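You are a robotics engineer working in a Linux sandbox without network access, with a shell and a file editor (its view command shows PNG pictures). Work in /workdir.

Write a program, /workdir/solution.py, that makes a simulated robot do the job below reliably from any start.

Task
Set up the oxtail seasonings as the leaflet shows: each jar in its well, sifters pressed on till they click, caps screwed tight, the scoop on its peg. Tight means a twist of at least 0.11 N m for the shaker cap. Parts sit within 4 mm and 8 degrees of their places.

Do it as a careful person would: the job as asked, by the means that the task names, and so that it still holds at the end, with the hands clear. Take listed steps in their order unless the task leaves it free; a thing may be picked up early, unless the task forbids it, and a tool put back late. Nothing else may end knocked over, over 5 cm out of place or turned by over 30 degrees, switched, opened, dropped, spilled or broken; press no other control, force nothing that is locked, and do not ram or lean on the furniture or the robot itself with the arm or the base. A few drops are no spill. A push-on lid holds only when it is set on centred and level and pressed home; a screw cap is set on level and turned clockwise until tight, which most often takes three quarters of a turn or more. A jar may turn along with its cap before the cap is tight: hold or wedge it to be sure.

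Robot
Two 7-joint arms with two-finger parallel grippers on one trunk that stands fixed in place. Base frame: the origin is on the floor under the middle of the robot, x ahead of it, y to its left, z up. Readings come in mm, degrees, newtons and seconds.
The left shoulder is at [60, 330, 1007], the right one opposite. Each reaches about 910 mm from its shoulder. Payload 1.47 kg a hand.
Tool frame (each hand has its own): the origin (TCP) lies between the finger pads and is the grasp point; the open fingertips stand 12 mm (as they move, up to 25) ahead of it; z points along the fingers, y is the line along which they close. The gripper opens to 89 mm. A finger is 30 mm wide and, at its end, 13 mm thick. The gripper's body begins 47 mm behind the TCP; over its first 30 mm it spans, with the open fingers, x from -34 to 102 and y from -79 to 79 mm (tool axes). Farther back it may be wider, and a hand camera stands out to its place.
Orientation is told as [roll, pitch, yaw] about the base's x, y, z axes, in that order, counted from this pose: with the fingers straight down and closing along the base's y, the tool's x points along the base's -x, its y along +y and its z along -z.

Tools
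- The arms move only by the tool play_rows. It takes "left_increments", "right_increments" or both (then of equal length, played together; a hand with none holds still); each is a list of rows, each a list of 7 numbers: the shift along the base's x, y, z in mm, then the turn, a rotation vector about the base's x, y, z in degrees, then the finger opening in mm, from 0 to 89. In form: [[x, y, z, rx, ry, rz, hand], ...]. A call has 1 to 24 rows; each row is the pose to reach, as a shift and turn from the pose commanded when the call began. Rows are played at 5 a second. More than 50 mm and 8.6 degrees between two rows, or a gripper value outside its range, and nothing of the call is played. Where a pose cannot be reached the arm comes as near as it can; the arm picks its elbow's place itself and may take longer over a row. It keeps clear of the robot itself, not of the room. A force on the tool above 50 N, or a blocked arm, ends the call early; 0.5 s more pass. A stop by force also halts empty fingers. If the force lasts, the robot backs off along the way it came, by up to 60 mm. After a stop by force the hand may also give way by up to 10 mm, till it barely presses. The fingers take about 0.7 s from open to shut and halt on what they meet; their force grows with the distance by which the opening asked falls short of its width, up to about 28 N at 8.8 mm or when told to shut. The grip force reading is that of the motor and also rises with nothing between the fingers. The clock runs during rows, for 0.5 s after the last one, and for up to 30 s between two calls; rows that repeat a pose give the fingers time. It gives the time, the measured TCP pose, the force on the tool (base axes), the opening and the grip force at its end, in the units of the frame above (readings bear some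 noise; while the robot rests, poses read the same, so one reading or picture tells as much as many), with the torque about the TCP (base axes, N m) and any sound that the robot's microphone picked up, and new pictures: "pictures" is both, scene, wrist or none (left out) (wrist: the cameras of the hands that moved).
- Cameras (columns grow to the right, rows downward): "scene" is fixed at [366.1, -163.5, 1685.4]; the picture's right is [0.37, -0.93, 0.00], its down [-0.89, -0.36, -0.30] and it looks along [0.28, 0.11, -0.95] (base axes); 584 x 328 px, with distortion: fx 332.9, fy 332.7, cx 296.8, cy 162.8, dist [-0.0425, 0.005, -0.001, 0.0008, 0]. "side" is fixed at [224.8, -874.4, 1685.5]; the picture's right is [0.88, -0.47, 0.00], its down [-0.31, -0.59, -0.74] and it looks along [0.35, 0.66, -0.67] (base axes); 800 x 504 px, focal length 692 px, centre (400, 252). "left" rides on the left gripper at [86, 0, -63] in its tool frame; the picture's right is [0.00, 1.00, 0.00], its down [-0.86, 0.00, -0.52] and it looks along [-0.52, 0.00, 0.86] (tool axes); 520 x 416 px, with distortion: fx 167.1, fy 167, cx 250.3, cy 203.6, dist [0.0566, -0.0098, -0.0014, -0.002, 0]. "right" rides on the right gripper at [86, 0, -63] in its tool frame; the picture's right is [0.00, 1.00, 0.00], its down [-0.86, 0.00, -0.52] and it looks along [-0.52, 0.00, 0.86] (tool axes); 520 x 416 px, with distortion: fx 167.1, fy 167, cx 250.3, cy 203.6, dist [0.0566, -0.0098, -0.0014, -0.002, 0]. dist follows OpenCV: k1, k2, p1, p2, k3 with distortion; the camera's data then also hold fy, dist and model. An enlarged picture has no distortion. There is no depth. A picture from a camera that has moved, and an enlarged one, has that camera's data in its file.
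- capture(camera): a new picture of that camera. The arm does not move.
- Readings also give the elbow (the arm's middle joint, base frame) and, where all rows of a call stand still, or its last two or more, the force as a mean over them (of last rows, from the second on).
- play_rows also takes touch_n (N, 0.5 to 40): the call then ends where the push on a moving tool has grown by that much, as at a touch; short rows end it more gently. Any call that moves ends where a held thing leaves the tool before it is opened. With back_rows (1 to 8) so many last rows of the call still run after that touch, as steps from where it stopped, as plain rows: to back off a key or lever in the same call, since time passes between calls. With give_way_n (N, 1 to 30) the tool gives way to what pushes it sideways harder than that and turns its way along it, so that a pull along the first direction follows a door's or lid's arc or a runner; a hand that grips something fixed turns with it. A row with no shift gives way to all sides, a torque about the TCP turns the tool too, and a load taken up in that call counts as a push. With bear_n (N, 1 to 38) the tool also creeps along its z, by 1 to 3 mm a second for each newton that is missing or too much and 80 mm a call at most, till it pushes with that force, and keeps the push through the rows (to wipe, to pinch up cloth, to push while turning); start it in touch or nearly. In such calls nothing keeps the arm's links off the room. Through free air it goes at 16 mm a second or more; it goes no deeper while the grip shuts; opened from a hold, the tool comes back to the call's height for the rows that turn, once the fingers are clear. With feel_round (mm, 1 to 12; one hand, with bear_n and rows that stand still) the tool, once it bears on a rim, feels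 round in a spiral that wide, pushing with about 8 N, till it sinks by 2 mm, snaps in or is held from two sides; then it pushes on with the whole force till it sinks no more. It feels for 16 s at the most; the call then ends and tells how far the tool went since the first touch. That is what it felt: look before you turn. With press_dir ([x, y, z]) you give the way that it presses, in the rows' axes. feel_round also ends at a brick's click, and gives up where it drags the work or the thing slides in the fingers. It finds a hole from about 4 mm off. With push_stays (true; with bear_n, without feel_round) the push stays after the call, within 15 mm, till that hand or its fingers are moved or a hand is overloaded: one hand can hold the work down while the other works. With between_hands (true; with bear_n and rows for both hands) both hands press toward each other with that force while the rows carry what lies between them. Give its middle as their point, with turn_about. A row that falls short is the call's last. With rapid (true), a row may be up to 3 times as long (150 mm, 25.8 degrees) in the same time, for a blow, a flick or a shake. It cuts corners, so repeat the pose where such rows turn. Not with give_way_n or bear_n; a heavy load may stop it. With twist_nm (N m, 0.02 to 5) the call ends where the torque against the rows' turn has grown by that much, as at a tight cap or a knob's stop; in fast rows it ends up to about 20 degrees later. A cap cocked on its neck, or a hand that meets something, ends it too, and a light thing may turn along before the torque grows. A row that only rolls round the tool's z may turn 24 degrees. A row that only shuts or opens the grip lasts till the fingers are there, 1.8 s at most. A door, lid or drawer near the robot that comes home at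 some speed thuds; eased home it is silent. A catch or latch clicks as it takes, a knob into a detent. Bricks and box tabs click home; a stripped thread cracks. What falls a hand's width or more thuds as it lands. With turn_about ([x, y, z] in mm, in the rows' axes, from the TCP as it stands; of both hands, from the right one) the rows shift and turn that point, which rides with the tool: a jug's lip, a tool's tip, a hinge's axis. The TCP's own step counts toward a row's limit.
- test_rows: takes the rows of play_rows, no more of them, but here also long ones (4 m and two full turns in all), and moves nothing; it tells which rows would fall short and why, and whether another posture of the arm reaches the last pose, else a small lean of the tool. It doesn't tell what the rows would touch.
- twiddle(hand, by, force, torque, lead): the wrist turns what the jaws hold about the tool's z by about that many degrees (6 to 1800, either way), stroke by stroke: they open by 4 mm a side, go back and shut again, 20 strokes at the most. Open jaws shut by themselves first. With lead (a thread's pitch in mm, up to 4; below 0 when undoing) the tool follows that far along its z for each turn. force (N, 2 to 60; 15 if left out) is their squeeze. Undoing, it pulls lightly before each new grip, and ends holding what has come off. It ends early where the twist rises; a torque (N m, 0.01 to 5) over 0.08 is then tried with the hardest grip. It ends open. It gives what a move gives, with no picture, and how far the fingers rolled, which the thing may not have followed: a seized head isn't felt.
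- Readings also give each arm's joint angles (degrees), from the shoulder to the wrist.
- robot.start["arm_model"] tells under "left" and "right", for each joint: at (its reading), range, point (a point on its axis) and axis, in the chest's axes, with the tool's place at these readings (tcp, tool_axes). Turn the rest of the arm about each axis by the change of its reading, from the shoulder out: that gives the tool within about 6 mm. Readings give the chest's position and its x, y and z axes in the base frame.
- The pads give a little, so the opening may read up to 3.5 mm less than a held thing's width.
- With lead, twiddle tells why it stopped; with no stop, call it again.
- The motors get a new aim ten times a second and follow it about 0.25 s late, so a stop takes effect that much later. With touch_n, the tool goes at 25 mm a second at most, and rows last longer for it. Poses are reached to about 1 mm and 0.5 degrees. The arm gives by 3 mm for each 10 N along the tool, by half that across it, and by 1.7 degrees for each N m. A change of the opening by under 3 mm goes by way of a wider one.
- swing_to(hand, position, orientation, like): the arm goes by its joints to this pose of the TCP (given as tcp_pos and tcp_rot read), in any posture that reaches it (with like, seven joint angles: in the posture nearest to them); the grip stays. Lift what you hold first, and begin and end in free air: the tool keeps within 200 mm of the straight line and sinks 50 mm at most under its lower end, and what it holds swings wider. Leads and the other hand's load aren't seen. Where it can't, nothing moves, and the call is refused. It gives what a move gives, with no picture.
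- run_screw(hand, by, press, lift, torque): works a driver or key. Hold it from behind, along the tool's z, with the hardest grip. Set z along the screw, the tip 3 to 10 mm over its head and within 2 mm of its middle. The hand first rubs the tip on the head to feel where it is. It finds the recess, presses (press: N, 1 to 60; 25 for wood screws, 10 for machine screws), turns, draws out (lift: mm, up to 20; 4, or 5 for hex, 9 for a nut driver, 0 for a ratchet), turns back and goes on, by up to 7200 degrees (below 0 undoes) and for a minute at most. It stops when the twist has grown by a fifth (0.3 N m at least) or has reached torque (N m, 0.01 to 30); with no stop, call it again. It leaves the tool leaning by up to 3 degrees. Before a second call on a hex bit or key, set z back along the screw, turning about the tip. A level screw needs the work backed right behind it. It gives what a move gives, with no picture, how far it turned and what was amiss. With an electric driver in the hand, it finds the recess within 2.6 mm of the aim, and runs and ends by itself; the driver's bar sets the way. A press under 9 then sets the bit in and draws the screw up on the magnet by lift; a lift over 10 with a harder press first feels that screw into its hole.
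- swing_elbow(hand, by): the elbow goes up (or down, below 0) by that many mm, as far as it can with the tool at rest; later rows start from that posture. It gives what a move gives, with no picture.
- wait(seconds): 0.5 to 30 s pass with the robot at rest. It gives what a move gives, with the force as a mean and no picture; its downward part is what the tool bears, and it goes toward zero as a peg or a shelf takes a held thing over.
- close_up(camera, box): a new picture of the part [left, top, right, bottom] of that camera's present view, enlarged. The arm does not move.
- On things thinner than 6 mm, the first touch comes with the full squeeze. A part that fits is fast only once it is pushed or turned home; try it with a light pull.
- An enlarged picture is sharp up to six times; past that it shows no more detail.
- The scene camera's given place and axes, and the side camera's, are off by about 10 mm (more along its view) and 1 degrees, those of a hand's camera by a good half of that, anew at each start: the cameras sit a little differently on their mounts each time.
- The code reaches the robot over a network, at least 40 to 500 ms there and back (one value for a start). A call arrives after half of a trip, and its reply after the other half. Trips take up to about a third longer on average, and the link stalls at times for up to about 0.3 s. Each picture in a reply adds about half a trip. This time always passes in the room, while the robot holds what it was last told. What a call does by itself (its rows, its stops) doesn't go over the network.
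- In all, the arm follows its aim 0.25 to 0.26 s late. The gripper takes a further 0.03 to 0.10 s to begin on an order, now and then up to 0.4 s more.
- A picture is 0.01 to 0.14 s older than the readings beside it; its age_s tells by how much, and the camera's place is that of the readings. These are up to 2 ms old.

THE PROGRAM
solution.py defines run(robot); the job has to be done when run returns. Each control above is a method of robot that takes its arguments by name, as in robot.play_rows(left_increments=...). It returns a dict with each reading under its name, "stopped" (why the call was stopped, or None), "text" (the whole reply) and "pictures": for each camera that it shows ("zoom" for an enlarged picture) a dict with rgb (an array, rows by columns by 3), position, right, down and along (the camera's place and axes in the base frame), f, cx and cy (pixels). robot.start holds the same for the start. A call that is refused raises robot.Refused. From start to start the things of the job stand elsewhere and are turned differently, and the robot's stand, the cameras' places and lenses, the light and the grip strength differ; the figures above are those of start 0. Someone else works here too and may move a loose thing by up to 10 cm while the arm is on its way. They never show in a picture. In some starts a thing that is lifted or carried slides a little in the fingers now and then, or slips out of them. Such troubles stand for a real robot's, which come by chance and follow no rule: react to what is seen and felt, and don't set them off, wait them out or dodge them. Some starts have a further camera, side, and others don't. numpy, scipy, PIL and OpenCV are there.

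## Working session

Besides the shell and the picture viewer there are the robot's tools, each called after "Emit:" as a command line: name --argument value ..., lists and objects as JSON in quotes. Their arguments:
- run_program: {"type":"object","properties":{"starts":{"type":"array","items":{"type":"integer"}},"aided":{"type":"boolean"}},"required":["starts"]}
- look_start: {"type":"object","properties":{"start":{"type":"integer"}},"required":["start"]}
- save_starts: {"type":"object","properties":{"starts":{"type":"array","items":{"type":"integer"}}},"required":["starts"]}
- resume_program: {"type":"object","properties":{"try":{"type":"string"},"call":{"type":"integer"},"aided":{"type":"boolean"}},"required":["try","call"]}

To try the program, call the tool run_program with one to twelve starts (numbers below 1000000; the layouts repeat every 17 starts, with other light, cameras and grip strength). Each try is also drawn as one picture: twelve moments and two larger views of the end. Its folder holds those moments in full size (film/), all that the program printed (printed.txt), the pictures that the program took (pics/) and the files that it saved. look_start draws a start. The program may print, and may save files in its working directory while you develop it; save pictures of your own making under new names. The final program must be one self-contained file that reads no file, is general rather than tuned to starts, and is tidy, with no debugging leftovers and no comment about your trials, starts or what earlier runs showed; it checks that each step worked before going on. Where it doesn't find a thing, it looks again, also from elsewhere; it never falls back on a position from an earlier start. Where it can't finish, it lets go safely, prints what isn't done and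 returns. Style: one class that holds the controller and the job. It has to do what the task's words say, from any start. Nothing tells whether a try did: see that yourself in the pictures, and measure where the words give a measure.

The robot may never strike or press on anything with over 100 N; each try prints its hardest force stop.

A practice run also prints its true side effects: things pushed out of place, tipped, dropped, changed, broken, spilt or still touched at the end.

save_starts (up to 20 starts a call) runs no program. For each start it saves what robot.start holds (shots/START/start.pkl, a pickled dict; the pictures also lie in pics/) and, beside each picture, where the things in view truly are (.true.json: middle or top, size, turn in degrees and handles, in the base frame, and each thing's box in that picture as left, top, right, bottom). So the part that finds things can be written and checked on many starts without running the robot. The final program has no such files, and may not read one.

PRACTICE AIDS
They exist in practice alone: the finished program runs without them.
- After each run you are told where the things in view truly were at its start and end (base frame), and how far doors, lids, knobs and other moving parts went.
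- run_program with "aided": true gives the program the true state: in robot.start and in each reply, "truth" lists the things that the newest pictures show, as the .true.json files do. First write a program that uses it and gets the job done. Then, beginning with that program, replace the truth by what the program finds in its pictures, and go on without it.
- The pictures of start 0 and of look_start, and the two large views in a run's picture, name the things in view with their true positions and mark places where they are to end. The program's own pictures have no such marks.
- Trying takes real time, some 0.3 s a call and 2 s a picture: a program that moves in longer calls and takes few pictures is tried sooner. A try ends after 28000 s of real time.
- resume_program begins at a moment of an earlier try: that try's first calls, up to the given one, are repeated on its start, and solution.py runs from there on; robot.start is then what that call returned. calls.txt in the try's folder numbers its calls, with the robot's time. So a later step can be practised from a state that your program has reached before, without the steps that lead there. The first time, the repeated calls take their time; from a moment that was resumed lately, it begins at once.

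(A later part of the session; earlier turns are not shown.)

```bash
cd /workdir; cat src/c_edges.py src/d_detect.py
```

```text
# ---------------------------------------------------------------- fitting wire models to pictures

ENOUGH_EDGES = 0.5


def project(view, points):
    """Pixels of points given in the frame that view['pose'] (the camera's pose) is told in."""
    local = (points - view['pose'][:3, 3]) @ view['pose'][:3, :3]
    return local[..., :2] / np.maximum(local[..., 2:], 1e-3) * view['f'] + view['centre']


def sample(image, pixels):
    flat = pixels.reshape(-1, pixels.shape[-2], 2).astype(np.float32)
    parts = [cv2.remap(image, chunk, None, cv2.INTER_LINEAR, borderMode=cv2.BORDER_REPLICATE)
             for chunk in np.array_split(flat, len(flat) // 30000 + 1)]
    return np.concatenate(parts).reshape(pixels.shape[:-1] + image.shape[2:])


def in_picture(view, pixels, margin=3.0):
    size = np.array(view['rgb'].shape[1::-1])
    return np.all((pixels > margin) & (pixels < size - 1 - margin), axis=-1)


def hidden(eye, points, pose, boxes):
    """Which points are behind one of the boxes, rows of (low corner, high corner) in the given pose."""
    back = inverse(pose)
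    eye, ray = carry(back, eye), carry(back, points) - carry(back, eye)
    ray = np.where(np.abs(ray) < 1e-9, 1e-9, ray)
    mask = np.zeros(points.shape[:-1], bool)
    for low, high in boxes:
        a, b = (low - eye) / ray, (high - eye) / ray
        enter, leave = np.minimum(a, b).max(-1), np.maximum(a, b).min(-1)
        mask |= (enter < leave) & (enter < 1) & (leave > 0)
    return mask


def visible_edges(view, model, pose):
    """Points and directions, in the model's frame, of the edges that the camera can see."""
    eye = carry(inverse(pose), view['pose'][:3, 3])
    edges = model['edges']
    for (x, y), radius, low, high in model.get('tubes', ()):
        away = np.hypot(eye[0] - x, eye[1] - y)
        if away > 1.5 * radius:
            for side in (-1, 1):
                angle = np.arctan2(eye[1] - y, eye[0] - x) + side * np.arccos(radius / away)
                foot = np.array([x + radius * np.cos(angle), y + radius * np.sin(angle), 0])
                edges = np.concatenate([edges, line(foot + low * Z, foot + high * Z, unit(eye - foot), step=2.5)])
    sight = unit(eye - edges[:, 0])
    facing = np.maximum((sight * edges[:, 2]).sum(1), (sight * edges[:, 3]).sum(1)) > 0.12
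    points = carry(pose, edges[:, 0])
    keep = facing & in_picture(view, project(view, points))
    for place, boxes in [(pose, model.get('solids', ()))] + view['screens']:
        keep &= ~hidden(view['pose'][:3, 3], points, place, boxes)
    return edges[keep, 0], edges[keep, 1]


def pixels_per_mm(view, point):
    return view['f'][0] / max((point - view['pose'][:3, 3]) @ view['pose'][:3, 2], 1.0)


def edge_scores(view, model, poses, blur):
    """How well each of some nearby poses lays the model's edges on the picture's, from 0 to 1."""
    middle = poses[len(poses) // 2]
    points, along = visible_edges(view, model, middle)
    if len(points) < 12:
        return np.zeros(len(poses))
    pick = np.linspace(0, len(points) - 1, min(len(points), 160)).astype(int)
    points, along = points[pick], along[pick]
    sigma = max(0.8, blur * pixels_per_mm(view, middle[:3, 3]))
    key = round(np.log2(sigma) * 3)
    if key not in view['fields']:
        smooth = cv2.GaussianBlur(view['tone'], (0, 0), sigma)
        gx, gy = (cv2.Sobel(smooth, cv2.CV_32F, *order) * (sigma / 8) for order in ((1, 0), (0, 1)))
        view['fields'][key] = np.dstack([(gx * gx).sum(2), (gx * gy).sum(2), (gy * gy).sum(2)])
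    placed = np.einsum('kij,nj->kni', poses[:, :3, :3], points) + poses[:, None, :3, 3]
    pixels = project(view, placed)
    tx, ty = unit(project(view, carry(middle, points + along)) - project(view, carry(middle, points))).T
    xx, xy, yy = np.moveaxis(sample(view['fields'][key], pixels), -1, 0)
    across = np.sqrt(np.maximum(xx * ty * ty - 2 * xy * tx * ty + yy * tx * tx, 0))
    lengthwise = np.sqrt(np.maximum(xx + yy - across ** 2, 0))
    strength = np.maximum(across - lengthwise, 0)
    return (strength / (strength + 0.05) * in_picture(view, pixels)).mean(1)


def match_edges(view, model, pose, reach):
    """For each visible edge point, the picture's edge within reach (mm) across it."""
    points, along = visible_edges(view, model, pose)
    if len(points) == 0:
        return points, np.zeros((0, 2)), np.zeros(0), 0
    pixels = project(view, carry(pose, points))
    tangent = unit(project(view, carry(pose, points + along)) - pixels)
    normal = tangent[:, ::-1] * (-1, 1)
    span = max(2.0, reach * pixels_per_mm(view, carry(pose, points.mean(0))))
    steps = np.arange(-np.ceil(span) - 1.5, np.ceil(span) + 1.6, 0.5)
    grid = (pixels[:, None, None] + steps[:, None, None] * normal[:, None, None]
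            + np.arange(-2.0, 2.1)[:, None] * tangent[:, None, None])
    profile = sample(view['smooth'], grid).mean(2)
    slope = np.linalg.norm(profile[:, 2:] - profile[:, :-2], axis=2) / (profile.mean((1, 2))[:, None] + 30)
    offsets = steps[2:-2]
    before, here, after = slope[:, :-2], slope[:, 1:-1], slope[:, 2:]
    peaks = (here >= before) & (here > after) & (here > 0.025)
    merit = peaks * np.sqrt(here) * np.exp(-(offsets / span) ** 2)
    best, rows = merit.argmax(1), np.arange(len(points))
    a, b, c = before[rows, best], here[rows, best], after[rows, best]
    found = merit[rows, best] > 0
    offset = offsets[best] + 0.25 * (c - a) / np.maximum(2 * b - a - c, 1e-9)
    level = (pixels * normal).sum(1) + offset
    return points[found], normal[found], level[found], len(points)


def refine(model, arrange, start, spread, reaches=(3.0, 2.0, 1.2, 0.8, 0.8)):
    """Fits parameters to edges. arrange(parameters) lists (view, model's pose) pairs; spread is the prior.

    Returns the parameters and, for each view, the share of the visible edge points that were met.
    """
    start, spread = np.asarray(start, float), np.asarray(spread, float)
    values = start

    def misses(trial):
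        return [((project(view, carry(pose, points)) * normal).sum(1) - level) / noise
                for (view, pose), (points, normal, level, _), noise in zip(arrange(trial), matches, noises)]

    for reach in reaches:
        matches = [match_edges(view, model, pose, reach) for view, pose in arrange(values)]
        noises = [max(0.5, 0.25 * reach * pixels_per_mm(view, pose[:3, 3])) for view, pose in arrange(values)]
        values = least_squares(
            lambda trial: np.concatenate([np.sign(m) * np.sqrt(np.log1p(m * m)) for m in misses(trial)]
                                         + [(trial - start) / spread]),
            values, x_scale=spread, max_nfev=12).x
    return values, [float((np.abs(m) < 2).sum() / max(match[3], 12)) for m, match in zip(misses(values), matches)]


def tones(rgb):
    """Log brightness, log red over green and log green over blue."""
    red, green, blue = np.moveaxis(np.log(rgb + 20), -1, 0)
    return np.stack([(red + green + blue) / 3, red - green, green - blue], -1)


def camera_pose(picture):
    pose = frame(picture['position'])
    axes = np.column_stack([picture['right'], picture['down'], picture['along']])
    pose[:3, :3] = Rotation.from_matrix(axes).as_matrix()
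    return pose


def lens_matrix(picture):
    return np.array([[picture['f'], 0, picture['cx'] - 0.5],
                     [0, picture.get('fy', picture['f']), picture['cy'] - 0.5], [0, 0, 1]])


def picture_part(picture, centre, radius):
    """The box of a picture that shows a ball, given in the camera's axes."""
    rim = centre + radius * np.array([X, -X, Y, -Y])
    rim[:, :2] = np.clip(rim[:, :2] / np.maximum(rim[:, 2:], 1.0), -1.5, 1.5)
    rim[:, 2] = 1.0
    pixels = cv2.projectPoints(rim, np.zeros(3), np.zeros(3), lens_matrix(picture),
                               np.array(picture.get('dist', np.zeros(5)), float))[0][:, 0]
    size = np.array(picture['rgb'].shape[1::-1])
    low = np.clip(pixels.min(0), 0, size - 40)
    return [int(v) for v in (*low, *np.clip(pixels.max(0), low + 40, size))]


def make_view(picture, pose, screens=(), gains=1.0):
    """A picture without distortion, ready for fitting. Screens are (pose, boxes) that stand in its way."""
    rgb, lens = picture['rgb'].astype(np.float32) * gains, lens_matrix(picture)
    if picture.get('dist') is not None:
        maps = cv2.initUndistortRectifyMap(lens, np.array(picture['dist'], float), None, lens, rgb.shape[1::-1],
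                                           cv2.CV_32FC1)
        rgb = cv2.remap(rgb, *maps, cv2.INTER_LINEAR, borderMode=cv2.BORDER_REPLICATE)
    smooth = cv2.GaussianBlur(rgb, (0, 0), 0.7)
    return dict(rgb=rgb, smooth=smooth, tone=tones(smooth) * np.float32([1, 2, 1.4]), fields={},
                screens=list(screens), pose=pose, f=lens.diagonal()[:2], centre=lens[:2, 2])


def search(view, model, seeds, offsets, blur, keep=3):
    """The best few of the seed poses, each shifted by whichever of the offsets suits it, and unlike one another."""
    found = []
    for seed in seeds:
        poses = np.repeat(seed[None], len(offsets), 0)
        poses[:, :3, 3] += offsets
        scores = edge_scores(view, model, poses, blur)
        for _ in range(keep):
            best = scores.argmax()
            found.append((scores[best], poses[best]))
            scores = np.where(np.linalg.norm(offsets - offsets[best], axis=1) < 3 * blur, 0, scores)
    kept = []
    for _, pose in sorted(found, key=lambda item: -item[0]):
        if len(kept) < keep and all(np.linalg.norm(pose[:3, 3] - other[:3, 3]) > 3 * blur
                                    or np.linalg.norm(turn_between(pose, other)) > 12 for other in kept):
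            kept.append(pose)
    return kept


def grid(step, *halves):
    """Offsets along x, y and z, centred on zero."""
    return np.array(list(itertools.product(*[np.arange(-(half // step), half // step + 0.5) * step
                                             for half in halves])))


def nudged(pose, change):
    """The pose, shifted by the first three numbers and turned about its own origin by the rest, in the base frame."""
    return frame(pose[:3, 3] + change[:3], change[3:]) @ frame(-pose[:3, 3]) @ pose


def polish(views, model, poses, spread, reaches=(3.0, 2.0, 1.2, 0.8, 0.8)):
    """Refines each pose within spread (shifts and turns); gives the poses, each with its share of edges."""
    results = []
    for pose in poses:
        values, shares = refine(model, lambda v: [(view, nudged(pose, v)) for view in views], np.zeros(6), spread,
                                reaches)
        results.append((nudged(pose, values), np.mean(shares)))
    return sorted(results, key=lambda result: -result[1])


def turned_over(kind, pose):
    return pose @ shift(z=2 * MIDDLE[kind]) @ frame(rotvec=180 * X)


def support(views, model, fit):
    """By how many the edge points that a fit meets outnumber those that it misses."""
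    pose, share = fit
    return (2 * share - 1) * sum(len(visible_edges(view, model, pose)[0]) for view in views)


def fit_standing(view, kind, guess, reach, swing, lift=1e-3):
    """Pose of a thing within reach (mm) and swing (degrees about the upright) of a guess, and its share of edges."""
    model = MODELS[kind]
    turn_step = {'jar': 7.5, 'scoop': 2.0, 'rack': 1.5}.get(kind)
    swing = min(swing, (model['period'] or 0) / 2)
    yaws = grid(turn_step, swing)[:, 0] if turn_step else [0]
    step = max(1.2, reach / 22)
    seeds = search(view, model, [nudged(guess, (0, 0, 0, 0, 0, yaw)) for yaw in yaws], grid(step, reach, reach, 0),
                   0.75 * step)
    return polish([view], model, seeds, (4, 4, lift, 1e-3, 1e-3, 6 if turn_step else 1e-3), (2.0, 1.2, 0.8, 0.8))[0]


def fit_held(view, kind, in_hand):
    """Pose, in the tool's frame, of a thing that may have slid between the pads, and its share of edges."""
    model, tool = MODELS[kind], view['tool']
    offsets = grid(1.5, 13.5, 0, 18) @ tool[:3, :3].T

    def placed(values):
        return tool @ frame(values[:3], values[3:]) @ in_hand

    def slid(angle):
        turned = tool @ shift(z=15) @ frame(rotvec=angle * Y) @ shift(z=-15) @ in_hand
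        change = inverse(tool) @ search(view, model, [turned], offsets, 1.0, 1)[0] @ inverse(in_hand)
        values, (share,) = refine(model, lambda v: [(view, placed(v))], np.r_[change[:3, 3], angle * Y],
                                  (3, 0.5, 3, 1, 5, 1), (1.5, 1.0, 0.6, 0.6))
        return placed(values), share

    kept = polish([view], model, [tool @ in_hand], (2, 2, 0.3, 0.3, 0.3, 0.3), (2.0, 1.2, 0.8, 0.6, 0.6))[0]
    moved = max(map(slid, grid(4.0, 28)[:, 0]), key=lambda fit: support([view], model, fit))
    pose, share = moved if support([view], model, (moved[0], moved[1] - 0.1)) > support([view], model, kept) else kept
    return inverse(tool) @ pose, share


def fit_fallen(views, kind, middles, table):
    """Pose of a thing that lies any way up with its middle near one of these points, and its share of edges."""
    model, (yaw_step, tips) = MODELS[kind], ATTITUDES[kind]

    def best_place(yaw, tip):
        poses = np.repeat([frame(rotvec=yaw * Z) @ frame(rotvec=tip * X) @ shift(z=-MIDDLE[kind])], len(middles), 0)
        poses[:, :3, 3] += middles
        scores = sum(edge_scores(dict(view, screens=[]), model, poses, 2.3) for view in views)
        return scores.max(), poses[scores.argmax()]

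    def merit(fit):
        sunk = table - carry(fit[0], model['edges'][:, 0])[:, 2].min()
        return support(views, model, (fit[0], fit[1] - 0.1 * max(sunk - 2, 0)))

    seeds = [max((best_place(yaw, tip) for yaw in np.arange(0, model['period'] or 1 if tip % 180 == 0 else 360, yaw_step)),
                 key=lambda seed: seed[0]) for tip in tips]
    seeds = [pose for _, pose in sorted(seeds, key=lambda seed: -seed[0])[:7]]
    seeds += [turned_over(kind, pose) for pose in seeds[:3]]
    pose, share = max(polish(views, model, seeds, (5, 5, 5, 10, 10, 10)), key=merit)
    lean = np.degrees(np.cross(pose[:3, 2], Z * np.sign(pose[2, 2])))
    if np.linalg.norm(lean) < (1.5 if kind == 'scoop' else 5):
        pose = nudged(pose @ shift(z=MIDDLE[kind]), (0, 0, 0, *lean)) @ shift(z=-MIDDLE[kind])
    return pose, share


# ---------------------------------------------------------------- spotting things on the table by their colour

CELL = 3.0
MAP_X, MAP_Y = np.arange(450.0, 1000.0, CELL), np.arange(-600.0, 600.0, CELL)


def disc(low, high):
    return lambda x, y: (np.hypot(x, y) >= low) & (np.hypot(x, y) < high)


def near_scoop(low, high):
    def mask(x, y):
        gap = np.minimum(np.hypot(x - np.clip(x, -35, 62), y) - 7.5, np.hypot(x - BOWL_X, y) - 18)
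        return (gap >= low) & (gap < high)
    return mask


def rack_top(x, y):
    return (np.abs(y) < 76) & (x > -54) & (x < -18) | (np.abs(y) < 12) & (x > 0) & (x < 56)


def near_rack(x, y):
    gap = np.maximum(np.abs(x) - 61, np.abs(y) - 82)
    return (gap > 4) & (gap < 26)


# For each look: its tones less those of the table's wood, their spread, the height at which to look for it,
# its inside, its surroundings and the turns to try.
LOOKS = {
    'rack': ((0.27, -0.07, 0.05), (0.14, 0.035, 0.045), 14, rack_top, near_rack, range(-40, 41, 5)),
    'curry': ((0.07, 0.07, 0.5), (0.22, 0.08, 0.16), 75, disc(0, 15), disc(45, 60), [0]),
    'allspice': ((-0.56, 0.0, -0.1), (0.18, 0.08, 0.06), 70, disc(0, 17), disc(45, 60), [0]),
    'sifter': ((0.49, -0.22, -0.24), (0.18, 0.06, 0.06), 8, disc(0, 16), disc(24, 36), [0]),
    'red': ((-0.08, 0.62, -0.28), (0.25, 0.28, 0.1), 20, disc(0, 19), disc(31, 42), [0]),
    'green': ((-0.14, -0.62, 0.04), (0.25, 0.18, 0.1), 20, disc(0, 19), disc(31, 42), [0]),
    'scoop': ((-0.7, -0.22, -0.26), (0.4, 0.08, 0.07), 11, near_scoop(-20, -2), near_scoop(6, 16), range(0, 360, 8)),
}
WOOD_SPREAD = (0.22, 0.04, 0.055)
PLATE_COLOUR = (1.23, 1.0, 0.69)


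def map_points(height):
    return np.stack(np.meshgrid(MAP_X, MAP_Y, [height], indexing='ij'), -1)[:, :, 0]


def table_map(view, height):
    """The picture's tones on a level plane, less those of the wood, and where the camera sees that plane."""
    points = map_points(height)
    pixels = project(view, points)
    seen = in_picture(view, pixels, 1.0)
    for place, boxes in view['screens']:
        seen &= ~hidden(view['pose'][:3, 3], points, place, boxes)
    tone = tones(sample(view['rgb'], pixels))
    middle = seen & (np.abs(points[..., 0] - 690) < 170) & (np.abs(points[..., 1]) < 350)
    wood = np.median(tone[middle], axis=0) if middle.any() else np.zeros(3)
    return np.where(seen[..., None], tone - wood, 0).astype(np.float32), seen


def likeness(tone, middle, spread):
    return np.exp(-0.5 * (((tone - middle) / spread) ** 2).sum(-1)).astype(np.float32)


def mean_within(field, shape, yaw, half=120.0):
    """At each cell, the field's mean over a shape that lies there."""
    x, y = np.meshgrid(*[np.arange(-half, half + 1, CELL)] * 2, indexing='ij')
    cos, sin = np.cos(np.radians(yaw)), np.sin(np.radians(yaw))
    kernel = shape(x * cos + y * sin, y * cos - x * sin).astype(np.float32)
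    return cv2.filter2D(field, -1, kernel / kernel.sum())


def spot(view, look, table, barred, count=4):
    """Likely poses of a thing, the best first. barred(points) tells where it cannot be."""
    middle, spread, height, inside, outside, yaws = LOOKS[look]
    tone, seen = table_map(view, table + height)
    own, wood = likeness(tone, middle, spread), likeness(tone, 0, WOOD_SPREAD)
    if look != 'rack':
        wood = np.maximum(wood, likeness(tone, *LOOKS['rack'][:2]))
    own, wood = seen * own / (own + wood + 0.05), wood / (own + wood + 0.01)
    scores = np.array([mean_within(own, inside, yaw) * mean_within(wood, outside, yaw) for yaw in yaws])
    points = map_points(table + height)
    best = np.where(barred(points), 0, scores.max(0))
    poses = []
    while len(poses) < count and best.max() > 0.1:
        i, j = np.unravel_index(best.argmax(), best.shape)
        poses.append(upright((MAP_X[i], MAP_Y[j], table), yaws[scores[:, i, j].argmax()]))
        best[np.linalg.norm(points - points[i, j], axis=-1) < 36] = 0
    return poses


def clutter_gaps(view, table, known):
    """For each cell, the distance to the nearest place that is neither bare wood nor one of the known obstacles."""
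    tone, seen = table_map(view, table + 10)
    odd = (np.abs(tone[..., 1]) > 0.12) | (np.abs(tone[..., 2]) > 0.14) | ~seen
    for pose, lumps in known:
        odd &= ~hidden(view['pose'][:3, 3], map_points(table), pose, bounds(lumps, 6.0))
    odd = cv2.morphologyEx(odd.astype(np.uint8), cv2.MORPH_OPEN, np.ones((5, 5), np.uint8))
    return cv2.distanceTransform(1 - odd, cv2.DIST_L2, 5) * CELL


def at_cells(field, points):
    return field[np.clip(np.searchsorted(MAP_X, points[:, 0]), 0, len(MAP_X) - 1),
                 np.clip(np.searchsorted(MAP_Y, points[:, 1]), 0, len(MAP_Y) - 1)]


def colour_gains(views, rack):
    """Factors for red, green and blue that give the rack's plate its own colour in these views."""
    points = carry(rack, grid(6.0, 16, 70, 0) + (-34, 0, PLATE_TOP))
    seen = np.median(np.concatenate([sample(view['smooth'], project(view, points)) for view in views]), axis=0)
    return np.float32(PLATE_COLOUR) * seen[1] / seen


# For each look: a circle on its top (centre, radius) and the limits of its two colour tones there.
HUES = {
    'curry': ((0, 0, 92.3), 9, (0.05, 0.48), (0.7, 3)), 'allspice': ((0, 0, 92.3), 9, (0.06, -0.08), (0.6, 0.45)),
    'red': ((0, 0, 23), 15, (0.33, -0.3), (3, 0.4)), 'green': ((0, 0, 23), 15, (-3, -0.2), (-0.1, 0.8)),
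    'sifter': ((0, 0, 9), 15, (-0.2, -0.2), (0.2, 0.25)), 'scoop': ((35, 0, 12), 5, (-0.2, -0.2), (0.2, 0.2)),
}


def has_hue(view, look, pose):
    centre, radius, low, high = HUES[look]
    pixels = project(view, carry(pose, ring(np.array(centre), radius, 24)[:, 0]))
    hue = np.median(tones(sample(view['smooth'], pixels)), axis=0)[1:]
    return bool(np.all((hue > low) & (hue < high)))


def find_leaflet(view, table):
    """Pose of the middle of the leaflet's foot, x pointing behind it; None if no such white board shows."""
    tone, _ = table_map(view, table)
    white = np.clip(tone @ np.float32((0.3, -1, -1)), 0, 0.5) * (tone[..., 1] > -0.6)

    def strip(side, yaw):
        mean, square = (mean_within(power, lambda x, y: (np.abs(y) < 210) & (np.abs(x - 6.5 * side) < 6.4), yaw, 222.0)
                        for power in (white, white ** 2))
        return side * mean - 0.5 * np.sqrt(np.maximum(square - mean ** 2, 0))

    yaws = np.arange(-24, 25, 1.5)
    scores = np.array([strip(1, yaw) + strip(-1, yaw) for yaw in yaws])
    scores[:, MAP_X < 760] = 0
    turn, i, j = np.unravel_index(scores.argmax(), scores.shape)
    return upright((MAP_X[i], MAP_Y[j], table), yaws[turn]) if scores.max() > 0.1 else None
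```

```bash
cd /workdir; cat src/e_plan.py src/f_room.py
```

```text
# ---------------------------------------------------------------- the arm's reach and the hand's shape

SIDES = {'left': 1, 'right': -1}
OTHER = {'left': 'right', 'right': 'left'}
FINGERS_DOWN = frame(rotvec=(0, 180, 0))
WRIST_BACK, WRIST_OFFSET, WRIST_RADIUS, STRETCH = 247.0, 76.0, 76.0, 634.0
TWIST_RANGE = (8.0, 340.0)
OPEN = 89.0
BODY = [box((-22, -48, -55), (22, 48, -47)), box((-27, -52, -100), (27, 52, -55)),
        box((-37, -50, -190), (37, 50, -100)), box((-7, -84, -95), (7, 84, -47)),
        box((-54, -20, -127), (-27, 20, -78))]
CAMERA_BODY = [box((72, -14, -90), (104, 14, -54)), box((37, -6, -130), (75, 6, -88))]


def tool_pose(position, spin=0.0, pitch=0.0, roll=0.0):
    """A positive pitch points the fingers away from the camera's side; the pads stay upright unless it rolls."""
    pose = frame(position)
    pose[:3, :3] = Rotation.from_euler('ZYX', (spin, -pitch, roll), degrees=True).as_matrix()
    return pose @ FINGERS_DOWN


def tool_angles(pose):
    spin, pitch, roll = Rotation.from_matrix((pose @ FINGERS_DOWN)[:3, :3]).as_euler('ZYX', degrees=True)
    return np.array([spin, -pitch, roll])


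def wrist(shoulder, pose):
    """Where the forearm ends for this tool pose."""
    return carry(pose, WRIST_OFFSET * unit(carry(inverse(pose), shoulder) * (1, 1, 0)) - WRIST_BACK * Z)


def stretch(shoulder, pose):
    return np.linalg.norm(wrist(shoulder, pose) - shoulder)


def twist(shoulder, pose):
    """Angle of the last joint, counted from its stop where the hand's camera faces the shoulder."""
    x, y, _ = carry(inverse(pose), shoulder)
    return np.sign(shoulder[1]) * heading((x, y)) % 360


def reachable(shoulder, pose):
    return stretch(shoulder, pose) < STRETCH and TWIST_RANGE[0] < twist(shoulder, pose) < TWIST_RANGE[1]


def within_reach(shoulder, pose):
    """The pose, drawn level toward the shoulder as far as the arm needs."""
    for _ in range(4):
        excess = stretch(shoulder, pose) - STRETCH
        if excess > 0:
            pose = frame(unit((shoulder - pose[:3, 3]) * (1, 1, 0)) * excess) @ pose
    return pose


def tip_depth(opening):
    """How far the fingertips stand ahead of the TCP."""
    return np.sqrt(55.0 ** 2 - (opening / 2 - 9) ** 2) - 30


def finger_boxes(opening):
    tip, gap = tip_depth(opening), opening / 2
    one = [box((-15, gap, tip - 38), (15, gap + 7, tip)), box((-10, gap, tip - 52), (10, gap + 13, tip - 8)),
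           box((-10, gap, tip - 72), (10, gap + 29, tip - 48))]
    return one + [np.sort(part * (1, -1, 1), axis=0) for part in one]


def skin(boxes, pitch):
    """Points spread over the faces of boxes."""
    points = []
    for low, high in boxes:
        grid = np.array(list(itertools.product(*[np.linspace(a, b, int((b - a) / pitch) + 2)
                                                 for a, b in zip(low, high)])))
        points.append(grid[(np.isclose(grid, low) | np.isclose(grid, high)).any(1)])
    return np.concatenate(points)


BODY_SKIN = skin(BODY + CAMERA_BODY, 13.0)


@functools.lru_cache(None)
def hand_skin(opening):
    return np.concatenate([skin(finger_boxes(opening), 9.0), BODY_SKIN])


# ---------------------------------------------------------------- what the hand must keep clear of
# A lump is a box (low corner, high corner) swollen sideways by a radius.

def lump(low, high, radius=0.0):
    return np.array(low, float), np.array(high, float), radius


def post(x, y, radius, height):
    return lump((x, y, 0), (x, y, height), radius)


LUMPS = {
    'rack': [lump((-61.2, -82.1, 0), (61, 82.1, PLATE_TOP - 5)), lump((-7.1, -82.1, 0), (61, 82.1, BLOCK_TOP - 3)),
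             lump((-10.5, -104, 0), (12.3, 104, 5)), post(*PEG, 3, 25), lump((-53.2, -13, 0), (-27.4, -7, 10))],
    'jar': [lump((-21, -21, 0), (21, 21, 82), 2), post(0, 0, 19, JAR_HEIGHT)],
    'sifter': [post(0, 0, 19, SIFTER_HEIGHT)],
    'cap': [post(0, 0, 23, CAP_HEIGHT)],
    'scoop': [lump((-35, -7.5, 0), (69.4, 7.5, HANDLE_HEIGHT)), post(BOWL_X, 0, 18, 18)],
    'leaflet': [lump((0, -212, 0), (140, 212, 300))],
}
# What a fallen thing may rest on, in the rack's frame.
FLOORS = [lump((-900, -900, -90), (900, 900, 0)), lump((-61.2, -82.1, 0), (61, 82.1, PLATE_TOP)),
          lump((-7.1, -82.1, 0), (61, 82.1, BLOCK_TOP))]


def bounds(lumps, margin=0.0):
    return [box(low - (radius, radius, 0) - margin, high + (radius, radius, 0) + margin) for low, high, radius in lumps]


def lump_distance(points, lumps):
    nearest = np.full(len(points), np.inf)
    for low, high, radius in lumps:
        x, y, z = np.maximum(low - points, points - high).T
        level = np.hypot(np.maximum(x, 0), np.maximum(y, 0)) + np.minimum(np.maximum(x, y), 0) - radius
        nearest = np.minimum(nearest, np.hypot(np.maximum(level, 0), np.maximum(z, 0))
                             + np.minimum(np.maximum(level, z), 0))
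    return nearest


def clearance(points, obstacles, enough=40.0):
    """Least distance from the points to obstacles, given as (pose, lumps); no more than enough."""
    least = enough
    for pose, lumps in obstacles:
        local = carry(inverse(pose), points)
        boxes = np.array(bounds(lumps, least))
        local = local[((local > boxes[:, 0].min(0)) & (local < boxes[:, 1].max(0))).all(1)]
        if len(local):
            least = min(least, lump_distance(local, lumps).min())
    return least


def wrist_room(shoulder, pose, obstacles):
    """Clearance of the wrist and the forearm's end from all obstacles that are lower than they."""
    end = wrist(shoulder, pose)
    points = np.array([end, end + 60 * unit(shoulder - end)])
    low = [(place, lumps) for place, lumps in obstacles if lumps is not LUMPS['leaflet']]
    return clearance(points, low, WRIST_RADIUS + 20) - WRIST_RADIUS if end[2] < shoulder[2] else 20.0


def lump_skin(lumps):
    points = []
    for low, high, radius in lumps:
        rim = ring(0 * Z, radius, 12 if radius > 3 else 1)[:, 0]
        points.append((skin([(low, high)], 10.0)[:, None] + rim).reshape(-1, 3))
    return np.unique(np.concatenate(points), axis=0)


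# ---------------------------------------------------------------- ways to take hold

WIDTHS = {'jar': 46.0, 'sifter': 38.0, 'cap': 46.0, 'scoop': 15.0}
BOWL_WIDTH = 36.0
PITCHES = (0, -5, 5, -10, 10, -15, 15, -20, 20, -25, 25, -30, -35, -40, -45, -50)
# Turns that lay a thing on its top or side, each with how far below its middle its grips then count from.
OVERTURNS = {'jar': [(90 * Y, 54), (-90 * Y, 54)], 'scoop': [(90 * X, 6), (180 * X, 6), (-90 * X, 6)],
             'sifter': [(180 * X, 4.5), (90 * Y, 10), (-90 * Y, 10)],
             'cap': [(180 * X, 11.5), (90 * Y, 13), (-90 * Y, 13)]}


def low_grip(width, pitch, floor, rise, along=0.0, spin=0.0):
    """A grip near the fingertips. Their lowest corner is floor above the thing's foot, and the pads
    meet the upright through the given place at most rise above that."""
    sine = np.sin(np.radians(pitch))
    x = np.sign(sine) * max(15 - rise / max(abs(sine), 1e-6), 0)
    height = floor + 15 * abs(sine) - x * sine
    return tool_pose((along, 0, height), spin, pitch) @ shift(-x, 0, -tip_depth(width))


def grips(kind, pitch):
    """Tool poses, in the thing's own frame, with which it can be put in its place; each with a cost."""
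    if kind == 'jar':
        return [(0, tool_pose((0, 0, 68), 0, pitch))]
    if kind == 'sifter':
        return [(0, low_grip(WIDTHS[kind], pitch, 1.3, 2.0))]
    if kind == 'cap':
        return [(0, low_grip(WIDTHS[kind], pitch, 4.0, 5.0))]
    return [(cost + (spin == 0) * 2, low_grip(WIDTHS[kind], pitch, 3.0, 2.5, along, spin))
            for cost, along in ((0, -12.5), (2, 32)) for spin in (180, 0)]


def makeshift_grips(kind, pitch, tilt):
    """All grips that serve to move a thing aside, also when it lies on its top or side."""
    found = grips(kind, pitch)
    if kind == 'scoop' and 4 < tilt < 30:
        found += [(8 + abs(roll) / 2, frame(rotvec=roll * X) @ low_grip(WIDTHS[kind], pitch, 5.0, 1.0, along, spin))
                  for roll in (0, 8, -8, 16, -16, 24, -24) for along in (-12.5, 10, 32, 50) for spin in (180, 0)]
    elif MODELS[kind]['period'] is None:
        found += [(8 + abs(roll), frame(rotvec=roll * X) @ low_grip(WIDTHS[kind], pitch, MIDDLE[kind], 1.0))
                  for roll in (0, 4, -4)]
    if tilt > 30:
        found += [(cost + 3, frame(MIDDLE[kind] * Z, turn) @ shift(z=-depth) @ grip)
                  for turn, depth in OVERTURNS[kind] for cost, grip in found]
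    elif kind == 'scoop':
        found += [(3 + abs(skew) / 12, low_grip(BOWL_WIDTH, pitch, 3.0, 4.0, BOWL_X, spin + skew))
                  for spin in (180, 0) for skew in (0, -12, 12, -24, 24)]
    return found


def squared(grip):
    """The grip once the pads have turned the thing square to themselves."""
    closing = grip[:3, 1]
    level = closing * ((1, 1, 0) if abs(closing[2]) < 0.7 else Z)
    return frame(rotvec=Rotation.align_vectors([level], [closing])[0].as_rotvec(degrees=True)) @ grip


def width_at(kind, grip):
    """How wide a thing is between the pads of this grip."""
    return BOWL_WIDTH if kind == 'scoop' and carry(grip, 24 * Z)[0] < -32 else WIDTHS[kind]


def alike(kind, pose):
    """The poses in which a thing of this kind lies just as in the given one."""
    period = MODELS[kind]['period'] or 15.0
    return [pose @ upright((0, 0, 0), yaw) for yaw in np.arange(0, 360, period)]


def awkwardness(shoulder, poses):
    """How near the arm comes to the end of its reach or of its last joint; infinite if it would pass one."""
    if not all(reachable(shoulder, pose) for pose in poses):
        return np.inf
    spare = STRETCH - max(stretch(shoulder, pose) for pose in poses)
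    return max(0, 12 - spare) / 2 + max(0, abs(twist(shoulder, poses[0]) - 180) - 110) / 12


def hanging(pose):
    """The pose with the fingers turned straight down, the shortest way."""
    turn = Rotation.align_vectors([-Z], [pose[:3, 2]])[0].as_rotvec(degrees=True)
    return nudged(pose, (0, 0, 0, *turn))


def blend(start, end, share):
    pose = frame(rotvec=turn_between(start, end) * share) @ start
    pose[:3, 3] = start[:3, 3] + (end[:3, 3] - start[:3, 3]) * share
    return pose


def steps(start, end, stride, turn=6.0):
    """Poses from just after start up to end, at most stride (mm) and turn (degrees) apart."""
    count = int(max(np.linalg.norm(end[:3, 3] - start[:3, 3]) / stride,
                    np.linalg.norm(turn_between(start, end)) / turn) - 1e-6) + 1
    return [blend(start, end, k / count) for k in range(1, count + 1)]


def arch(shoulder, start, goal, spin, height, back, stride, sag=None, nearest=0.0):
    """A way that rises to a height and draws back, crosses over while it spins by so much, and comes down.

    sag(pose) tells how much lower than a pose it should cross there; it draws back no farther than x = nearest.
    """
    angles = tool_angles(start)
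    change = np.r_[spin, (tool_angles(goal) - angles)[1:]]
    first, last = (np.array([np.clip(nearest, x - back, x), y, height]) for x, y in (start[:2, 3], goal[:2, 3]))
    count = int(max(np.linalg.norm(last - first) / stride, np.linalg.norm(change) / 6.0)) + 1
    over = [within_reach(shoulder, tool_pose(first + (last - first) * k / count, *(angles + change * k / count)))
            for k in range(count + 1)]
    if sag:
        most = np.array([min(sag(over[0]), height - start[2, 3])] + [sag(pose) for pose in over[1:-1]]
                        + [min(sag(over[-1]), height - goal[2, 3])])
        over = [shift(z=-(most + 45 * np.abs(np.arange(count + 1) - k)).min()) @ pose for k, pose in enumerate(over)]
    corners = [start] + over + [goal]
    return [pose for a, b in zip(corners, corners[1:]) if not np.allclose(a, b, atol=1e-3)
            for pose in steps(a, b, 1.2 * stride, 6.5)]
```

```bash
cd /workdir; sed -n 1,440p src/z_job.py
```

```text
# ---------------------------------------------------------------- the job

KINDS = {'rack': 'rack', 'curry': 'jar', 'allspice': 'jar', 'first sifter': 'sifter', 'second sifter': 'sifter',
         'red': 'cap', 'green': 'cap', 'scoop': 'scoop'}
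SEARCH_ORDER = ('red', 'green', 'curry', 'first sifter', 'second sifter', 'scoop', 'allspice')
CAP_OF = {'curry': 'red', 'allspice': 'green'}
SIFTER_SEAT, CAP_LOOSE, CAP_TIGHT = 94.8, 87.7, 83.8
# How far above its place a thing first meets what it goes into or onto.
ENTRY = {'jar': 28.5, 'sifter': 6.5, 'cap': 16.5, 'scoop': 17.0}
SCOOP_PLACE = upright((PEG[0], PEG[1] + HOLE_X, PLATE_TOP), -90)
LEAFLET_LEAN = 25.0
NOMINAL_TABLE = 740.0
TALLEST = JAR_HEIGHT + 20
GAPE = 16.0
HOOK_TILT = 15.0
DOWN = [0, 0, -1]
MEETING = (585, 0, 950)


class Stuck(Exception):
    """The job cannot go on."""


class Job:
    def __init__(self, robot):
        self.robot = robot
        self.now = robot.start
        self.shoulder = {hand: np.array(robot.start['arm_model'][hand]['point'][0]) + robot.start['chest position']
                         for hand in SIDES}
        self.opening = {hand: OPEN for hand in SIDES}
        self.bias = {camera: np.eye(4) for camera in robot.start['pictures']}
        self.aim = {hand: self.tool(hand) for hand in SIDES}
        self.lenses = robot.start['pictures']
        self.mount = {hand: inverse(self.tool(hand)) @ camera_pose(self.lenses[hand]) for hand in SIDES}
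        self.correction = {camera: np.eye(4) for camera in self.lenses}
        self.gains = {camera: np.ones(3, np.float32) for camera in self.lenses}
        self.table = NOMINAL_TABLE
        self.things = {}
        self.placed = set()
        self.upset = set()
        self.leaflet = None
        self.gaps = np.full((len(MAP_X), len(MAP_Y)), 100.0)
        self.held = None
        self.in_hand = np.eye(4)
        self.sounds = ''

    # ------------------------------------------------------------ moving

    def tool(self, hand):
        pose = frame(self.now[hand + '_tcp_pos'])
        pose[:3, :3] = Rotation.from_euler('xyz', self.now[hand + '_tcp_rot'], degrees=True).as_matrix()
        return self.bias[hand] @ pose @ FINGERS_DOWN

    def rows(self, hand, poses):
        aim, turn, rows = self.aim[hand], np.zeros(3), []
        for pose in poses:
            short = turn_between(aim, pose)
            turn = min((short, short - 360 * unit(short)), key=lambda way: np.linalg.norm(way - turn))
            rows.append([float(v) for v in (*(pose[:3, 3] - aim[:3, 3]), *turn, self.opening[hand])])
        return {hand + '_increments': rows}

    def play(self, hand, poses, trust=1.0, **options):
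        """Plays poses as rows; False if stopped. Trust is how far the measured pose replaces the one aimed at."""
        self.now = self.robot.play_rows(**self.rows(hand, poses), **options)
        self.sounds += str(self.now.get('heard', ''))
        self.aim[hand] = blend(poses[-1], self.tool(hand), 1.0 if self.now['stopped'] else trust)
        return not self.now['stopped']

    def follow(self, hand, poses, trust=1.0, **options):
        for first in range(0, len(poses), 20):
            part = poses[first:first + 20]
            last = first + 20 >= len(poses)
            if not self.play(hand, part + part[-1:] * (2 * last), trust * last, **options):
                return False
        return True

    def slide(self, hand, goal, stride=15.0, trust=0.8, **options):
        return self.follow(hand, steps(self.aim[hand], goal, stride), trust, **options)

    def set_fingers(self, hand, opening):
        self.opening[hand] = float(opening)
        self.play(hand, [self.aim[hand]] * 3, 0.0)

    def clicked(self):
        return 'snap' in self.sounds

    def closed_on(self, hand, width):
        return -4.5 < self.now[hand + '_width'] - width < 3.5

    def held_width(self):
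        return width_at(KINDS[self.held], inverse(self.in_hand))

    def front(self):
        """How near to the robot a thing may lie and still be well on the table."""
        return self.things['rack'][0, 3] - 178

    def obstacles(self, *without):
        found = [(pose, LUMPS[KINDS[name]]) for name, pose in self.things.items() if name not in without]
        if self.leaflet is not None:
            found.append((self.leaflet @ frame(rotvec=(0, LEAFLET_LEAN, 0)), LUMPS['leaflet']))
        return found

    def spin_to(self, hand, goal):
        """The spin that brings the hand to the goal's heading without passing the last joint's stop."""
        start, shoulder = self.aim[hand], self.shoulder[hand]
        rough = (SIDES[hand] * (twist(shoulder, goal) - self.now[hand + '_joint angles'][6] - 180)
                 + wrap(heading(goal[:3, 3] - shoulder) - heading(start[:3, 3] - shoulder)))
        return rough + wrap(tool_angles(goal)[0] - tool_angles(start)[0] - rough)

    def route(self, hand, goal):
        """The lowest way to the goal that keeps clear; an empty hand crosses above all that may have been moved."""
        start, spin = self.aim[hand], self.spin_to(hand, goal)
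        lowest = max(start[2, 3], goal[2, 3])
        loaded = self.held and not self.opening[hand]
        if loaded:
            load = carry(self.in_hand, lump_skin(LUMPS[KINDS[self.held]]))
            points = np.concatenate([hand_skin(self.held_width()), load])
        else:
            points, lowest = hand_skin(self.opening[hand]), max(lowest, self.table + TALLEST + 30)
        obstacles = self.obstacles(self.held)
        ends = [(pose[:3, 3], clearance(carry(pose, points), obstacles)) for pose in (start, goal)]

        def sag(pose):
            body, drop = carry(pose, points), 0
            if at_cells(self.gaps, body[body[:, 2] < body[:, 2].min() + 40]).min() > 10:
                while body[:, 2].min() - drop > self.table + 32 and clearance(body - (drop + 10) * Z, obstacles) > 25:
                    drop += 10
            return drop

        best = (-np.inf, None)
        for rise, back in sorted(itertools.product((0, 25, 50, 80, 120, 170), (0, 60, 130)), key=sum):
            path = arch(self.shoulder[hand], start, goal, spin, lowest + rise, back,
                        *((25.0, sag, self.front() + 45) if loaded else (35.0,)))
            spare = np.inf
            for pose in (pose for a, b in zip([start] + path, path) for pose in steps(a, b, 12.0)):
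                wanted = min(20.0, *(room - 3 + 0.25 * np.linalg.norm(pose[:3, 3] - end) for end, room in ends))
                spare = min(spare, clearance(carry(pose, points), obstacles) - wanted,
                            wrist_room(self.shoulder[hand], pose, obstacles))
                if spare < best[0]:
                    break
            if spare >= 0:
                return path
            best = max(best, (spare, path), key=lambda item: item[0])
        return best[1]

    def arrived(self, hand, goal):
        return distance(self.tool(hand), goal) < 12 and np.linalg.norm(turn_between(self.tool(hand), goal)) < 5

    def open_route(self, hand, goal):
        """The way to the goal, or None if the arm cannot follow it from its present posture."""
        path = self.route(hand, goal)
        stride = max(3, len(path) // 24 + 1)
        test = self.robot.test_rows(**self.rows(hand, path[::-stride][::-1]))
        return None if hand + ' hand would fall short' in test else path

    def travel(self, hand, goal):
        """Goes to the goal through free air; False if the hand did not get there."""
        path = self.open_route(hand, goal)
        if path is None:
            self.park(hand)
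            path = self.open_route(hand, goal)
        return path is not None and self.follow(hand, path) and self.arrived(hand, goal)

    def swivel(self, hand):
        return abs(self.now[hand + '_joint angles'][2])

    def park(self, *hands):
        """Takes hands out of the way and brings their elbows back up."""
        for hand in hands:
            position, spin = (320, 500 * SIDES[hand], 1060), 60 * SIDES[hand]
            goal = tool_pose(position, spin)
            if not self.arrived(hand, goal):
                path = self.open_route(hand, goal) or self.route(hand, tool_pose(
                    (min(self.aim[hand][0, 3], 600), self.aim[hand][1, 3], 1060), *tool_angles(self.aim[hand])))
                self.follow(hand, path)
            if self.swivel(hand) > 40 or not self.arrived(hand, goal):
                with contextlib.suppress(self.robot.Refused):
                    self.now = self.robot.swing_to(hand=hand, position=position, orientation=(0, 0, spin),
                                                   like=(-33, -33, 0, 125, 0, 87, twist(self.shoulder[hand], goal) - 180))
                    self.aim[hand] = self.tool(hand)

    def call_up(self, hand):
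        """Readies one hand for work and keeps the other out of its way."""
        self.park(*(other for other in SIDES if other != hand or self.swivel(hand) > 60))

    def back_off(self, hand):
        self.slide(hand, self.aim[hand] @ shift(z=-60), trust=1.0)

    # ------------------------------------------------------------ seeing

    def eye(self, camera):
        told = self.tool(camera) @ self.mount[camera] if camera in SIDES else camera_pose(self.lenses[camera])
        return told @ self.correction[camera]

    def look(self, camera, centre=None, radius=0.0):
        """A new view from a camera; enlarged to a ball in the room if one is given."""
        if centre is None:
            picture = self.robot.capture(camera=camera)['pictures'][camera]
        else:
            part = picture_part(self.lenses[camera], carry(inverse(self.eye(camera)), centre), radius)
            picture = self.robot.close_up(camera=camera, box=part)['pictures']['zoom']
        told = self.bias[camera] @ camera_pose(picture)
        view = make_view(picture, told @ self.correction[camera], gains=self.gains[camera])
        if camera in SIDES:
            view['tool'] = told @ inverse(self.mount[camera])
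            view['screens'].append((view['tool'], finger_boxes(self.now[camera + '_width'])))
        return view

    def look_at(self, camera, name, pose, margin):
        """An enlarged view of a thing, in which the other things count as screens."""
        boxes = np.array(bounds(LUMPS[KINDS[name]]))
        low, high = boxes[:, 0].min(0), boxes[:, 1].max(0)
        view = self.look(camera, carry(pose, (low + high) / 2), (high - low).max() / 2 + margin)
        view['screens'] += [(other, [box(*part) for part in bounds(LUMPS[KINDS[key]], -1.0)])
                            for key, other in self.things.items()
                            if key != name and KINDS[key] in ('rack', 'jar')
                            and (key == 'rack' or np.linalg.norm(other[:2, 3] - pose[:2, 3]) > 30)
                            and not (key == 'rack' and pose[2, 3] > self.table + 3)]
        return view

    def examine(self, camera, name, guess, reach, swing, lift=1e-3):
        """The pose of a thing that lies near a guess, or None."""
        view = self.look_at(camera, name, guess, reach + 8)
        pose, share = fit_standing(view, KINDS[name], guess, reach, swing, lift)
        return pose if share > ENOUGH_EDGES and has_hue(view, name.split()[-1], pose) else None

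    def inspect(self, name, eye, point):
        """The pose of a thing that lies any way up and at any height on the line from an eye to a point, or None."""
        kind, hand = KINDS[name], 'left' if point[1] > 0 else 'right'
        top = 116 if np.linalg.norm(point[:2] - self.things['rack'][:2, 3]) < 150 else 56
        ray = point + np.outer(self.table + np.arange(4, top, 4) - point[2], (eye - point) / (eye - point)[2])
        reach = {'jar': 24, 'scoop': 12}.get(kind, 8)
        self.call_up(hand)
        self.opening[hand] = OPEN
        views = []
        for turn, pitch in ((70, 0), (160, -10), (250, 0)):
            self.travel(hand, self.lookout(hand, ray.mean(0), turn, pitch, 170 - top / 4))
            views.append(self.look(hand, ray.mean(0), top / 2 + (40 if reach == 8 else 85)))
            views[-1]['screens'] += [(self.things[jar], bounds(LUMPS['jar'], -3.0)[:1])
                                     for jar in WELLS if jar in self.things]
        pose, share = fit_fallen(views, kind, (ray[:, None] + grid(4.0, reach, reach, 0)).reshape(-1, 3), self.table)
        new = all(distance(pose, other) > 20 for key, other in self.things.items() if KINDS[key] == kind)
        coloured = sum(has_hue(view, name.split()[-1], pose) for view in views) > 1
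        return pose if share > ENOUGH_EDGES + 0.1 and coloured and new else None

    def lookout(self, hand, centre, turn, pitch, away):
        """A hand pose above everything from which its camera sees the centre."""
        shoulder = self.shoulder[hand]
        pose = tool_pose(centre, heading(centre - shoulder) + SIDES[hand] * turn, pitch) @ shift(-10, 0, -away)
        pose = within_reach(shoulder, pose)
        while clearance(carry(pose, hand_skin(OPEN)), self.obstacles()) < 35 and pose[0, 3] > 400:
            pose = shift(-15, 0, 5) @ pose
        return pose

    def calibrate_hand(self, hand):
        """Finds how a hand's camera really sits from views of the rack; gives the rack's pose, or None."""
        model, views, seen = MODELS['rack'], [], []
        self.opening[hand] = OPEN
        for turn, pitch, away in ((40, 25, 190), (95, 0, 150), (190, -32, 170), (255, -5, 210), (150, -8, 150)):
            rack = seen[-1] if seen else self.things['rack']
            self.travel(hand, self.lookout(hand, carry(self.things['rack'], 20 * Z), turn, pitch, away))
            view = self.look(hand, carry(rack, 20 * Z), 120)
            seeds = search(view, model, [upright(rack[:3, 3], heading(rack[:3, 0]))], grid(3.0, 39, 39, 15), 2.2)
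            pose, share = polish([view], model, seeds, (5, 5, 5, 1, 1, 2))[0]
            if share > ENOUGH_EDGES:
                views.append(view)
                seen.append(pose)
        if len(views) < 3:
            return None

        def arrange(values):
            return [(dict(view, pose=view['pose'] @ frame(values[:3], values[3:6])), upright(values[6:9], values[9]))
                    for view in views]

        def mismatch(values):
            corners = np.array(list(itertools.product((-60, 60), (-80, 80), [20])))
            return np.concatenate([(carry(moved['pose'] @ inverse(view['pose']) @ pose, corners)
                                    - carry(rack, corners)).ravel()
                                   for view, pose, (moved, rack) in zip(views, seen, arrange(values))]
                                  + [(values - start) / spread])

        start = np.r_[np.zeros(6), seen[0][:2, 3], self.table, heading(seen[0][:3, 0])]
        spread = np.array([8, 8, 8, 1, 1, 1, 30, 30, 5, 3.0])
        values, shares = refine(model, arrange, least_squares(mismatch, start, loss='soft_l1').x, spread,
                                (2.0, 1.2, 0.8, 0.8))
        self.correction[hand] = self.correction[hand] @ frame(values[:3], values[3:6])
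        self.gains[hand] *= colour_gains(views, seen[0])
        return upright(values[6:9], values[9]) if np.median(shares) > ENOUGH_EDGES else None

    def get_bearings(self):
        """Finds the rack and the leaflet, and corrects each camera's place by the rack."""
        self.park(*SIDES)
        overview = self.look('scene')
        self.leaflet = find_leaflet(overview, self.table)
        for guess in spot(overview, 'rack', self.table, lambda points: points[..., 0] > 850):
            view = self.look('scene', carry(guess, 20 * Z), 140)
            seen, share = fit_standing(view, 'rack', guess, 18, 7.5, 20)
            if share > ENOUGH_EDGES:
                break
        else:
            return False
        self.gains['scene'] *= colour_gains([view], seen)
        self.things['rack'] = upright((*seen[:2, 3], self.table), heading(seen[:3, 0]))
        racks = {}
        for hand in SIDES:
            racks[hand] = self.calibrate_hand(hand)
            self.park(hand)
            if racks[hand] is None:
                return False
            self.things['rack'] = racks[hand]
        rack = self.things['rack'] = blend(*racks.values(), 0.5)
        for hand in SIDES:
            self.bias[hand] = frame(rack[:3, 3] - racks[hand][:3, 3])
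            self.aim[hand] = self.tool(hand)
        self.table = rack[2, 3]
        self.correction['scene'] = inverse(view['pose']) @ rack @ inverse(seen) @ view['pose']
        overview['pose'] = self.eye('scene')
        self.leaflet = find_leaflet(overview, self.table)
        return True

    def find(self, camera, inspected):
        """Looks over the table with a camera for the missing things.

        Those that may have fallen are inspected; inspected lists the places where that was in vain.
        """
        overview = self.look(camera)
        eye = overview['pose'][:3, 3]

        def barred(points, kind):
            mask = points[..., 0] < self.front()
            for name, pose in self.things.items():
                if kind not in self.upset or KINDS[name] == kind:
                    mask |= hidden(eye, eye + (points - eye) * 1.6, pose, bounds(LUMPS[KINDS[name]], -2.0))
            if self.leaflet is not None:
                behind = carry(inverse(self.leaflet), points)
                mask |= (behind[..., 0] > 0) & (np.abs(behind[..., 1]) < 240)
            return mask

        for name in sorted(self.missing(), key=lambda name: KINDS[name] in self.upset):
            kind, look = KINDS[name], name.split()[-1]
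            guesses = spot(overview, look, self.table, functools.partial(barred, kind=kind))
            if kind in self.upset:
                guesses = [guess for guess in guesses
                           if all(distance(guess, other) > 20 for key, other in inspected if key == look)][:2]
            for guess in guesses:
                if kind in self.upset:
                    pose = self.inspect(name, eye, carry(guess, LOOKS[look][2] * Z))
                else:
                    pose = self.examine(camera, name, guess, *((24, 45) if kind == 'jar' else (12, 10)))
                if pose is not None:
                    self.things[name] = pose
                    break
                if kind in self.upset:
                    inspected.append((look, guess))
        return overview

    def survey(self):
        """Finds all loose things anew; True if none is missing."""
        self.things = {name: pose for name, pose in self.things.items() if name == 'rack' or name in self.placed}
        for _ in range(3):
            self.park(*SIDES)
            inspected = []
            overview = self.find('scene', inspected)
            for (hand, side), aside in itertools.product(SIDES.items(), (0, 220)):
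                if self.missing():
                    self.call_up(hand)
                    self.opening[hand] = OPEN
                    centre = carry(self.things['rack'], (0, side * aside, 0))
                    self.travel(hand, self.lookout(hand, centre, 160, -22, 260))
                    self.find(hand, inspected)
            self.gaps = clutter_gaps(overview, self.table, self.obstacles())
            if not self.missing():
                return True
            self.upset |= {KINDS[name] for name in self.missing()}
        return False

    def forget(self, name):
        """Notes that a thing has to be found anew and may lie any way up."""
        self.things.pop(name, None)
        self.upset.add(KINDS[name])

    def missing(self):
        return [name for name in SEARCH_ORDER if name not in self.things]

    def measure_held(self, hand):
        """Sees how the held thing lies in the fingers; False if it cannot be made out."""
        view = self.look_at(hand, self.held, self.tool(hand) @ self.in_hand, 16)
        in_hand, share = fit_held(view, KINDS[self.held], self.in_hand)
        if share > ENOUGH_EDGES:
            self.in_hand = in_hand
        return share > ENOUGH_EDGES

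    # ------------------------------------------------------------ choosing a grip

    def strain(self, hand, poses, opening, obstacles):
        """How awkward these tool poses are; infinite if one is out of reach or too near something."""
        cost = awkwardness(self.shoulder[hand], poses) if poses[0][2, 2] < -0.55 else np.inf
        if cost == np.inf:
            return cost
        points = np.concatenate([carry(pose, hand_skin(opening)) for pose in poses])
        room = min(clearance(points, obstacles, 20.0), carry(poses[0], BODY_SKIN)[:, 2].min() - self.table,
                   wrist_room(self.shoulder[hand], poses[0], obstacles))
        clutter = at_cells(self.gaps, points[points[:, 2] < self.table + 50]).min(initial=12)
        return cost + 60 / room + 12 - clutter if room >= 2 else np.inf

    def stance(self, hand, name, poses, grip, rise, *without):
        """The least awkward of a thing's poses for a hand that has this grip on it, with its strain."""
        obstacles, width, options = self.obstacles(name, *without), width_at(KINDS[name], grip), []
        for pose in poses:
            tool = pose @ grip
            strain = self.strain(hand, [tool, shift(z=rise) @ tool, tool @ shift(z=-30), tool @ shift(z=-60)],
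                                 width + GAPE, obstacles)
            grounded = (strain < np.inf and tilt_of(pose) > 7 and name != self.held
                        and clearance(carry(tool, hand_skin(width)), [(self.things['rack'], FLOORS)]) < -1)
            options.append((np.inf if grounded else strain, pose))
        return min(options, key=lambda option: option[0])

    def plan(self, name, places=None, *without):
        """The cost of the best way to take a thing, to one of the places if given; and its hand, grip and poses."""
        kind, best = KINDS[name], (np.inf, None)
        for pitch, hand in itertools.product(PITCHES, SIDES):
            for cost, grip in grips(kind, pitch) if places else makeshift_grips(kind, pitch, tilt_of(self.things[name])):
                cost += abs(pitch) / 3
                if cost + 6 < best[0]:
                    taking, source = self.stance(hand, name, alike(kind, self.things[name]), grip, 25)
                    if cost + taking + 3 < best[0]:
                        leaving, place = (self.stance(hand, name, places, grip, ENTRY[kind] + 20, *without)
                                          if places else (3, None))
                        best = min(best, (cost + taking + leaving, (hand, grip, source, place)), key=lambda o: o[0])
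        return best

    def places(self, name, jar=None):
        """The poses in which a thing may be brought to its place."""
        kind, rack = KINDS[name], self.things['rack']
        if kind == 'scoop':
            return [rack @ SCOOP_PLACE @ frame(rotvec=roll * X) for roll in (0, 3, -3, 6, -6)]
        if kind == 'jar':
            return alike(kind, rack @ shift(*WELLS[name], PLATE_TOP))
```

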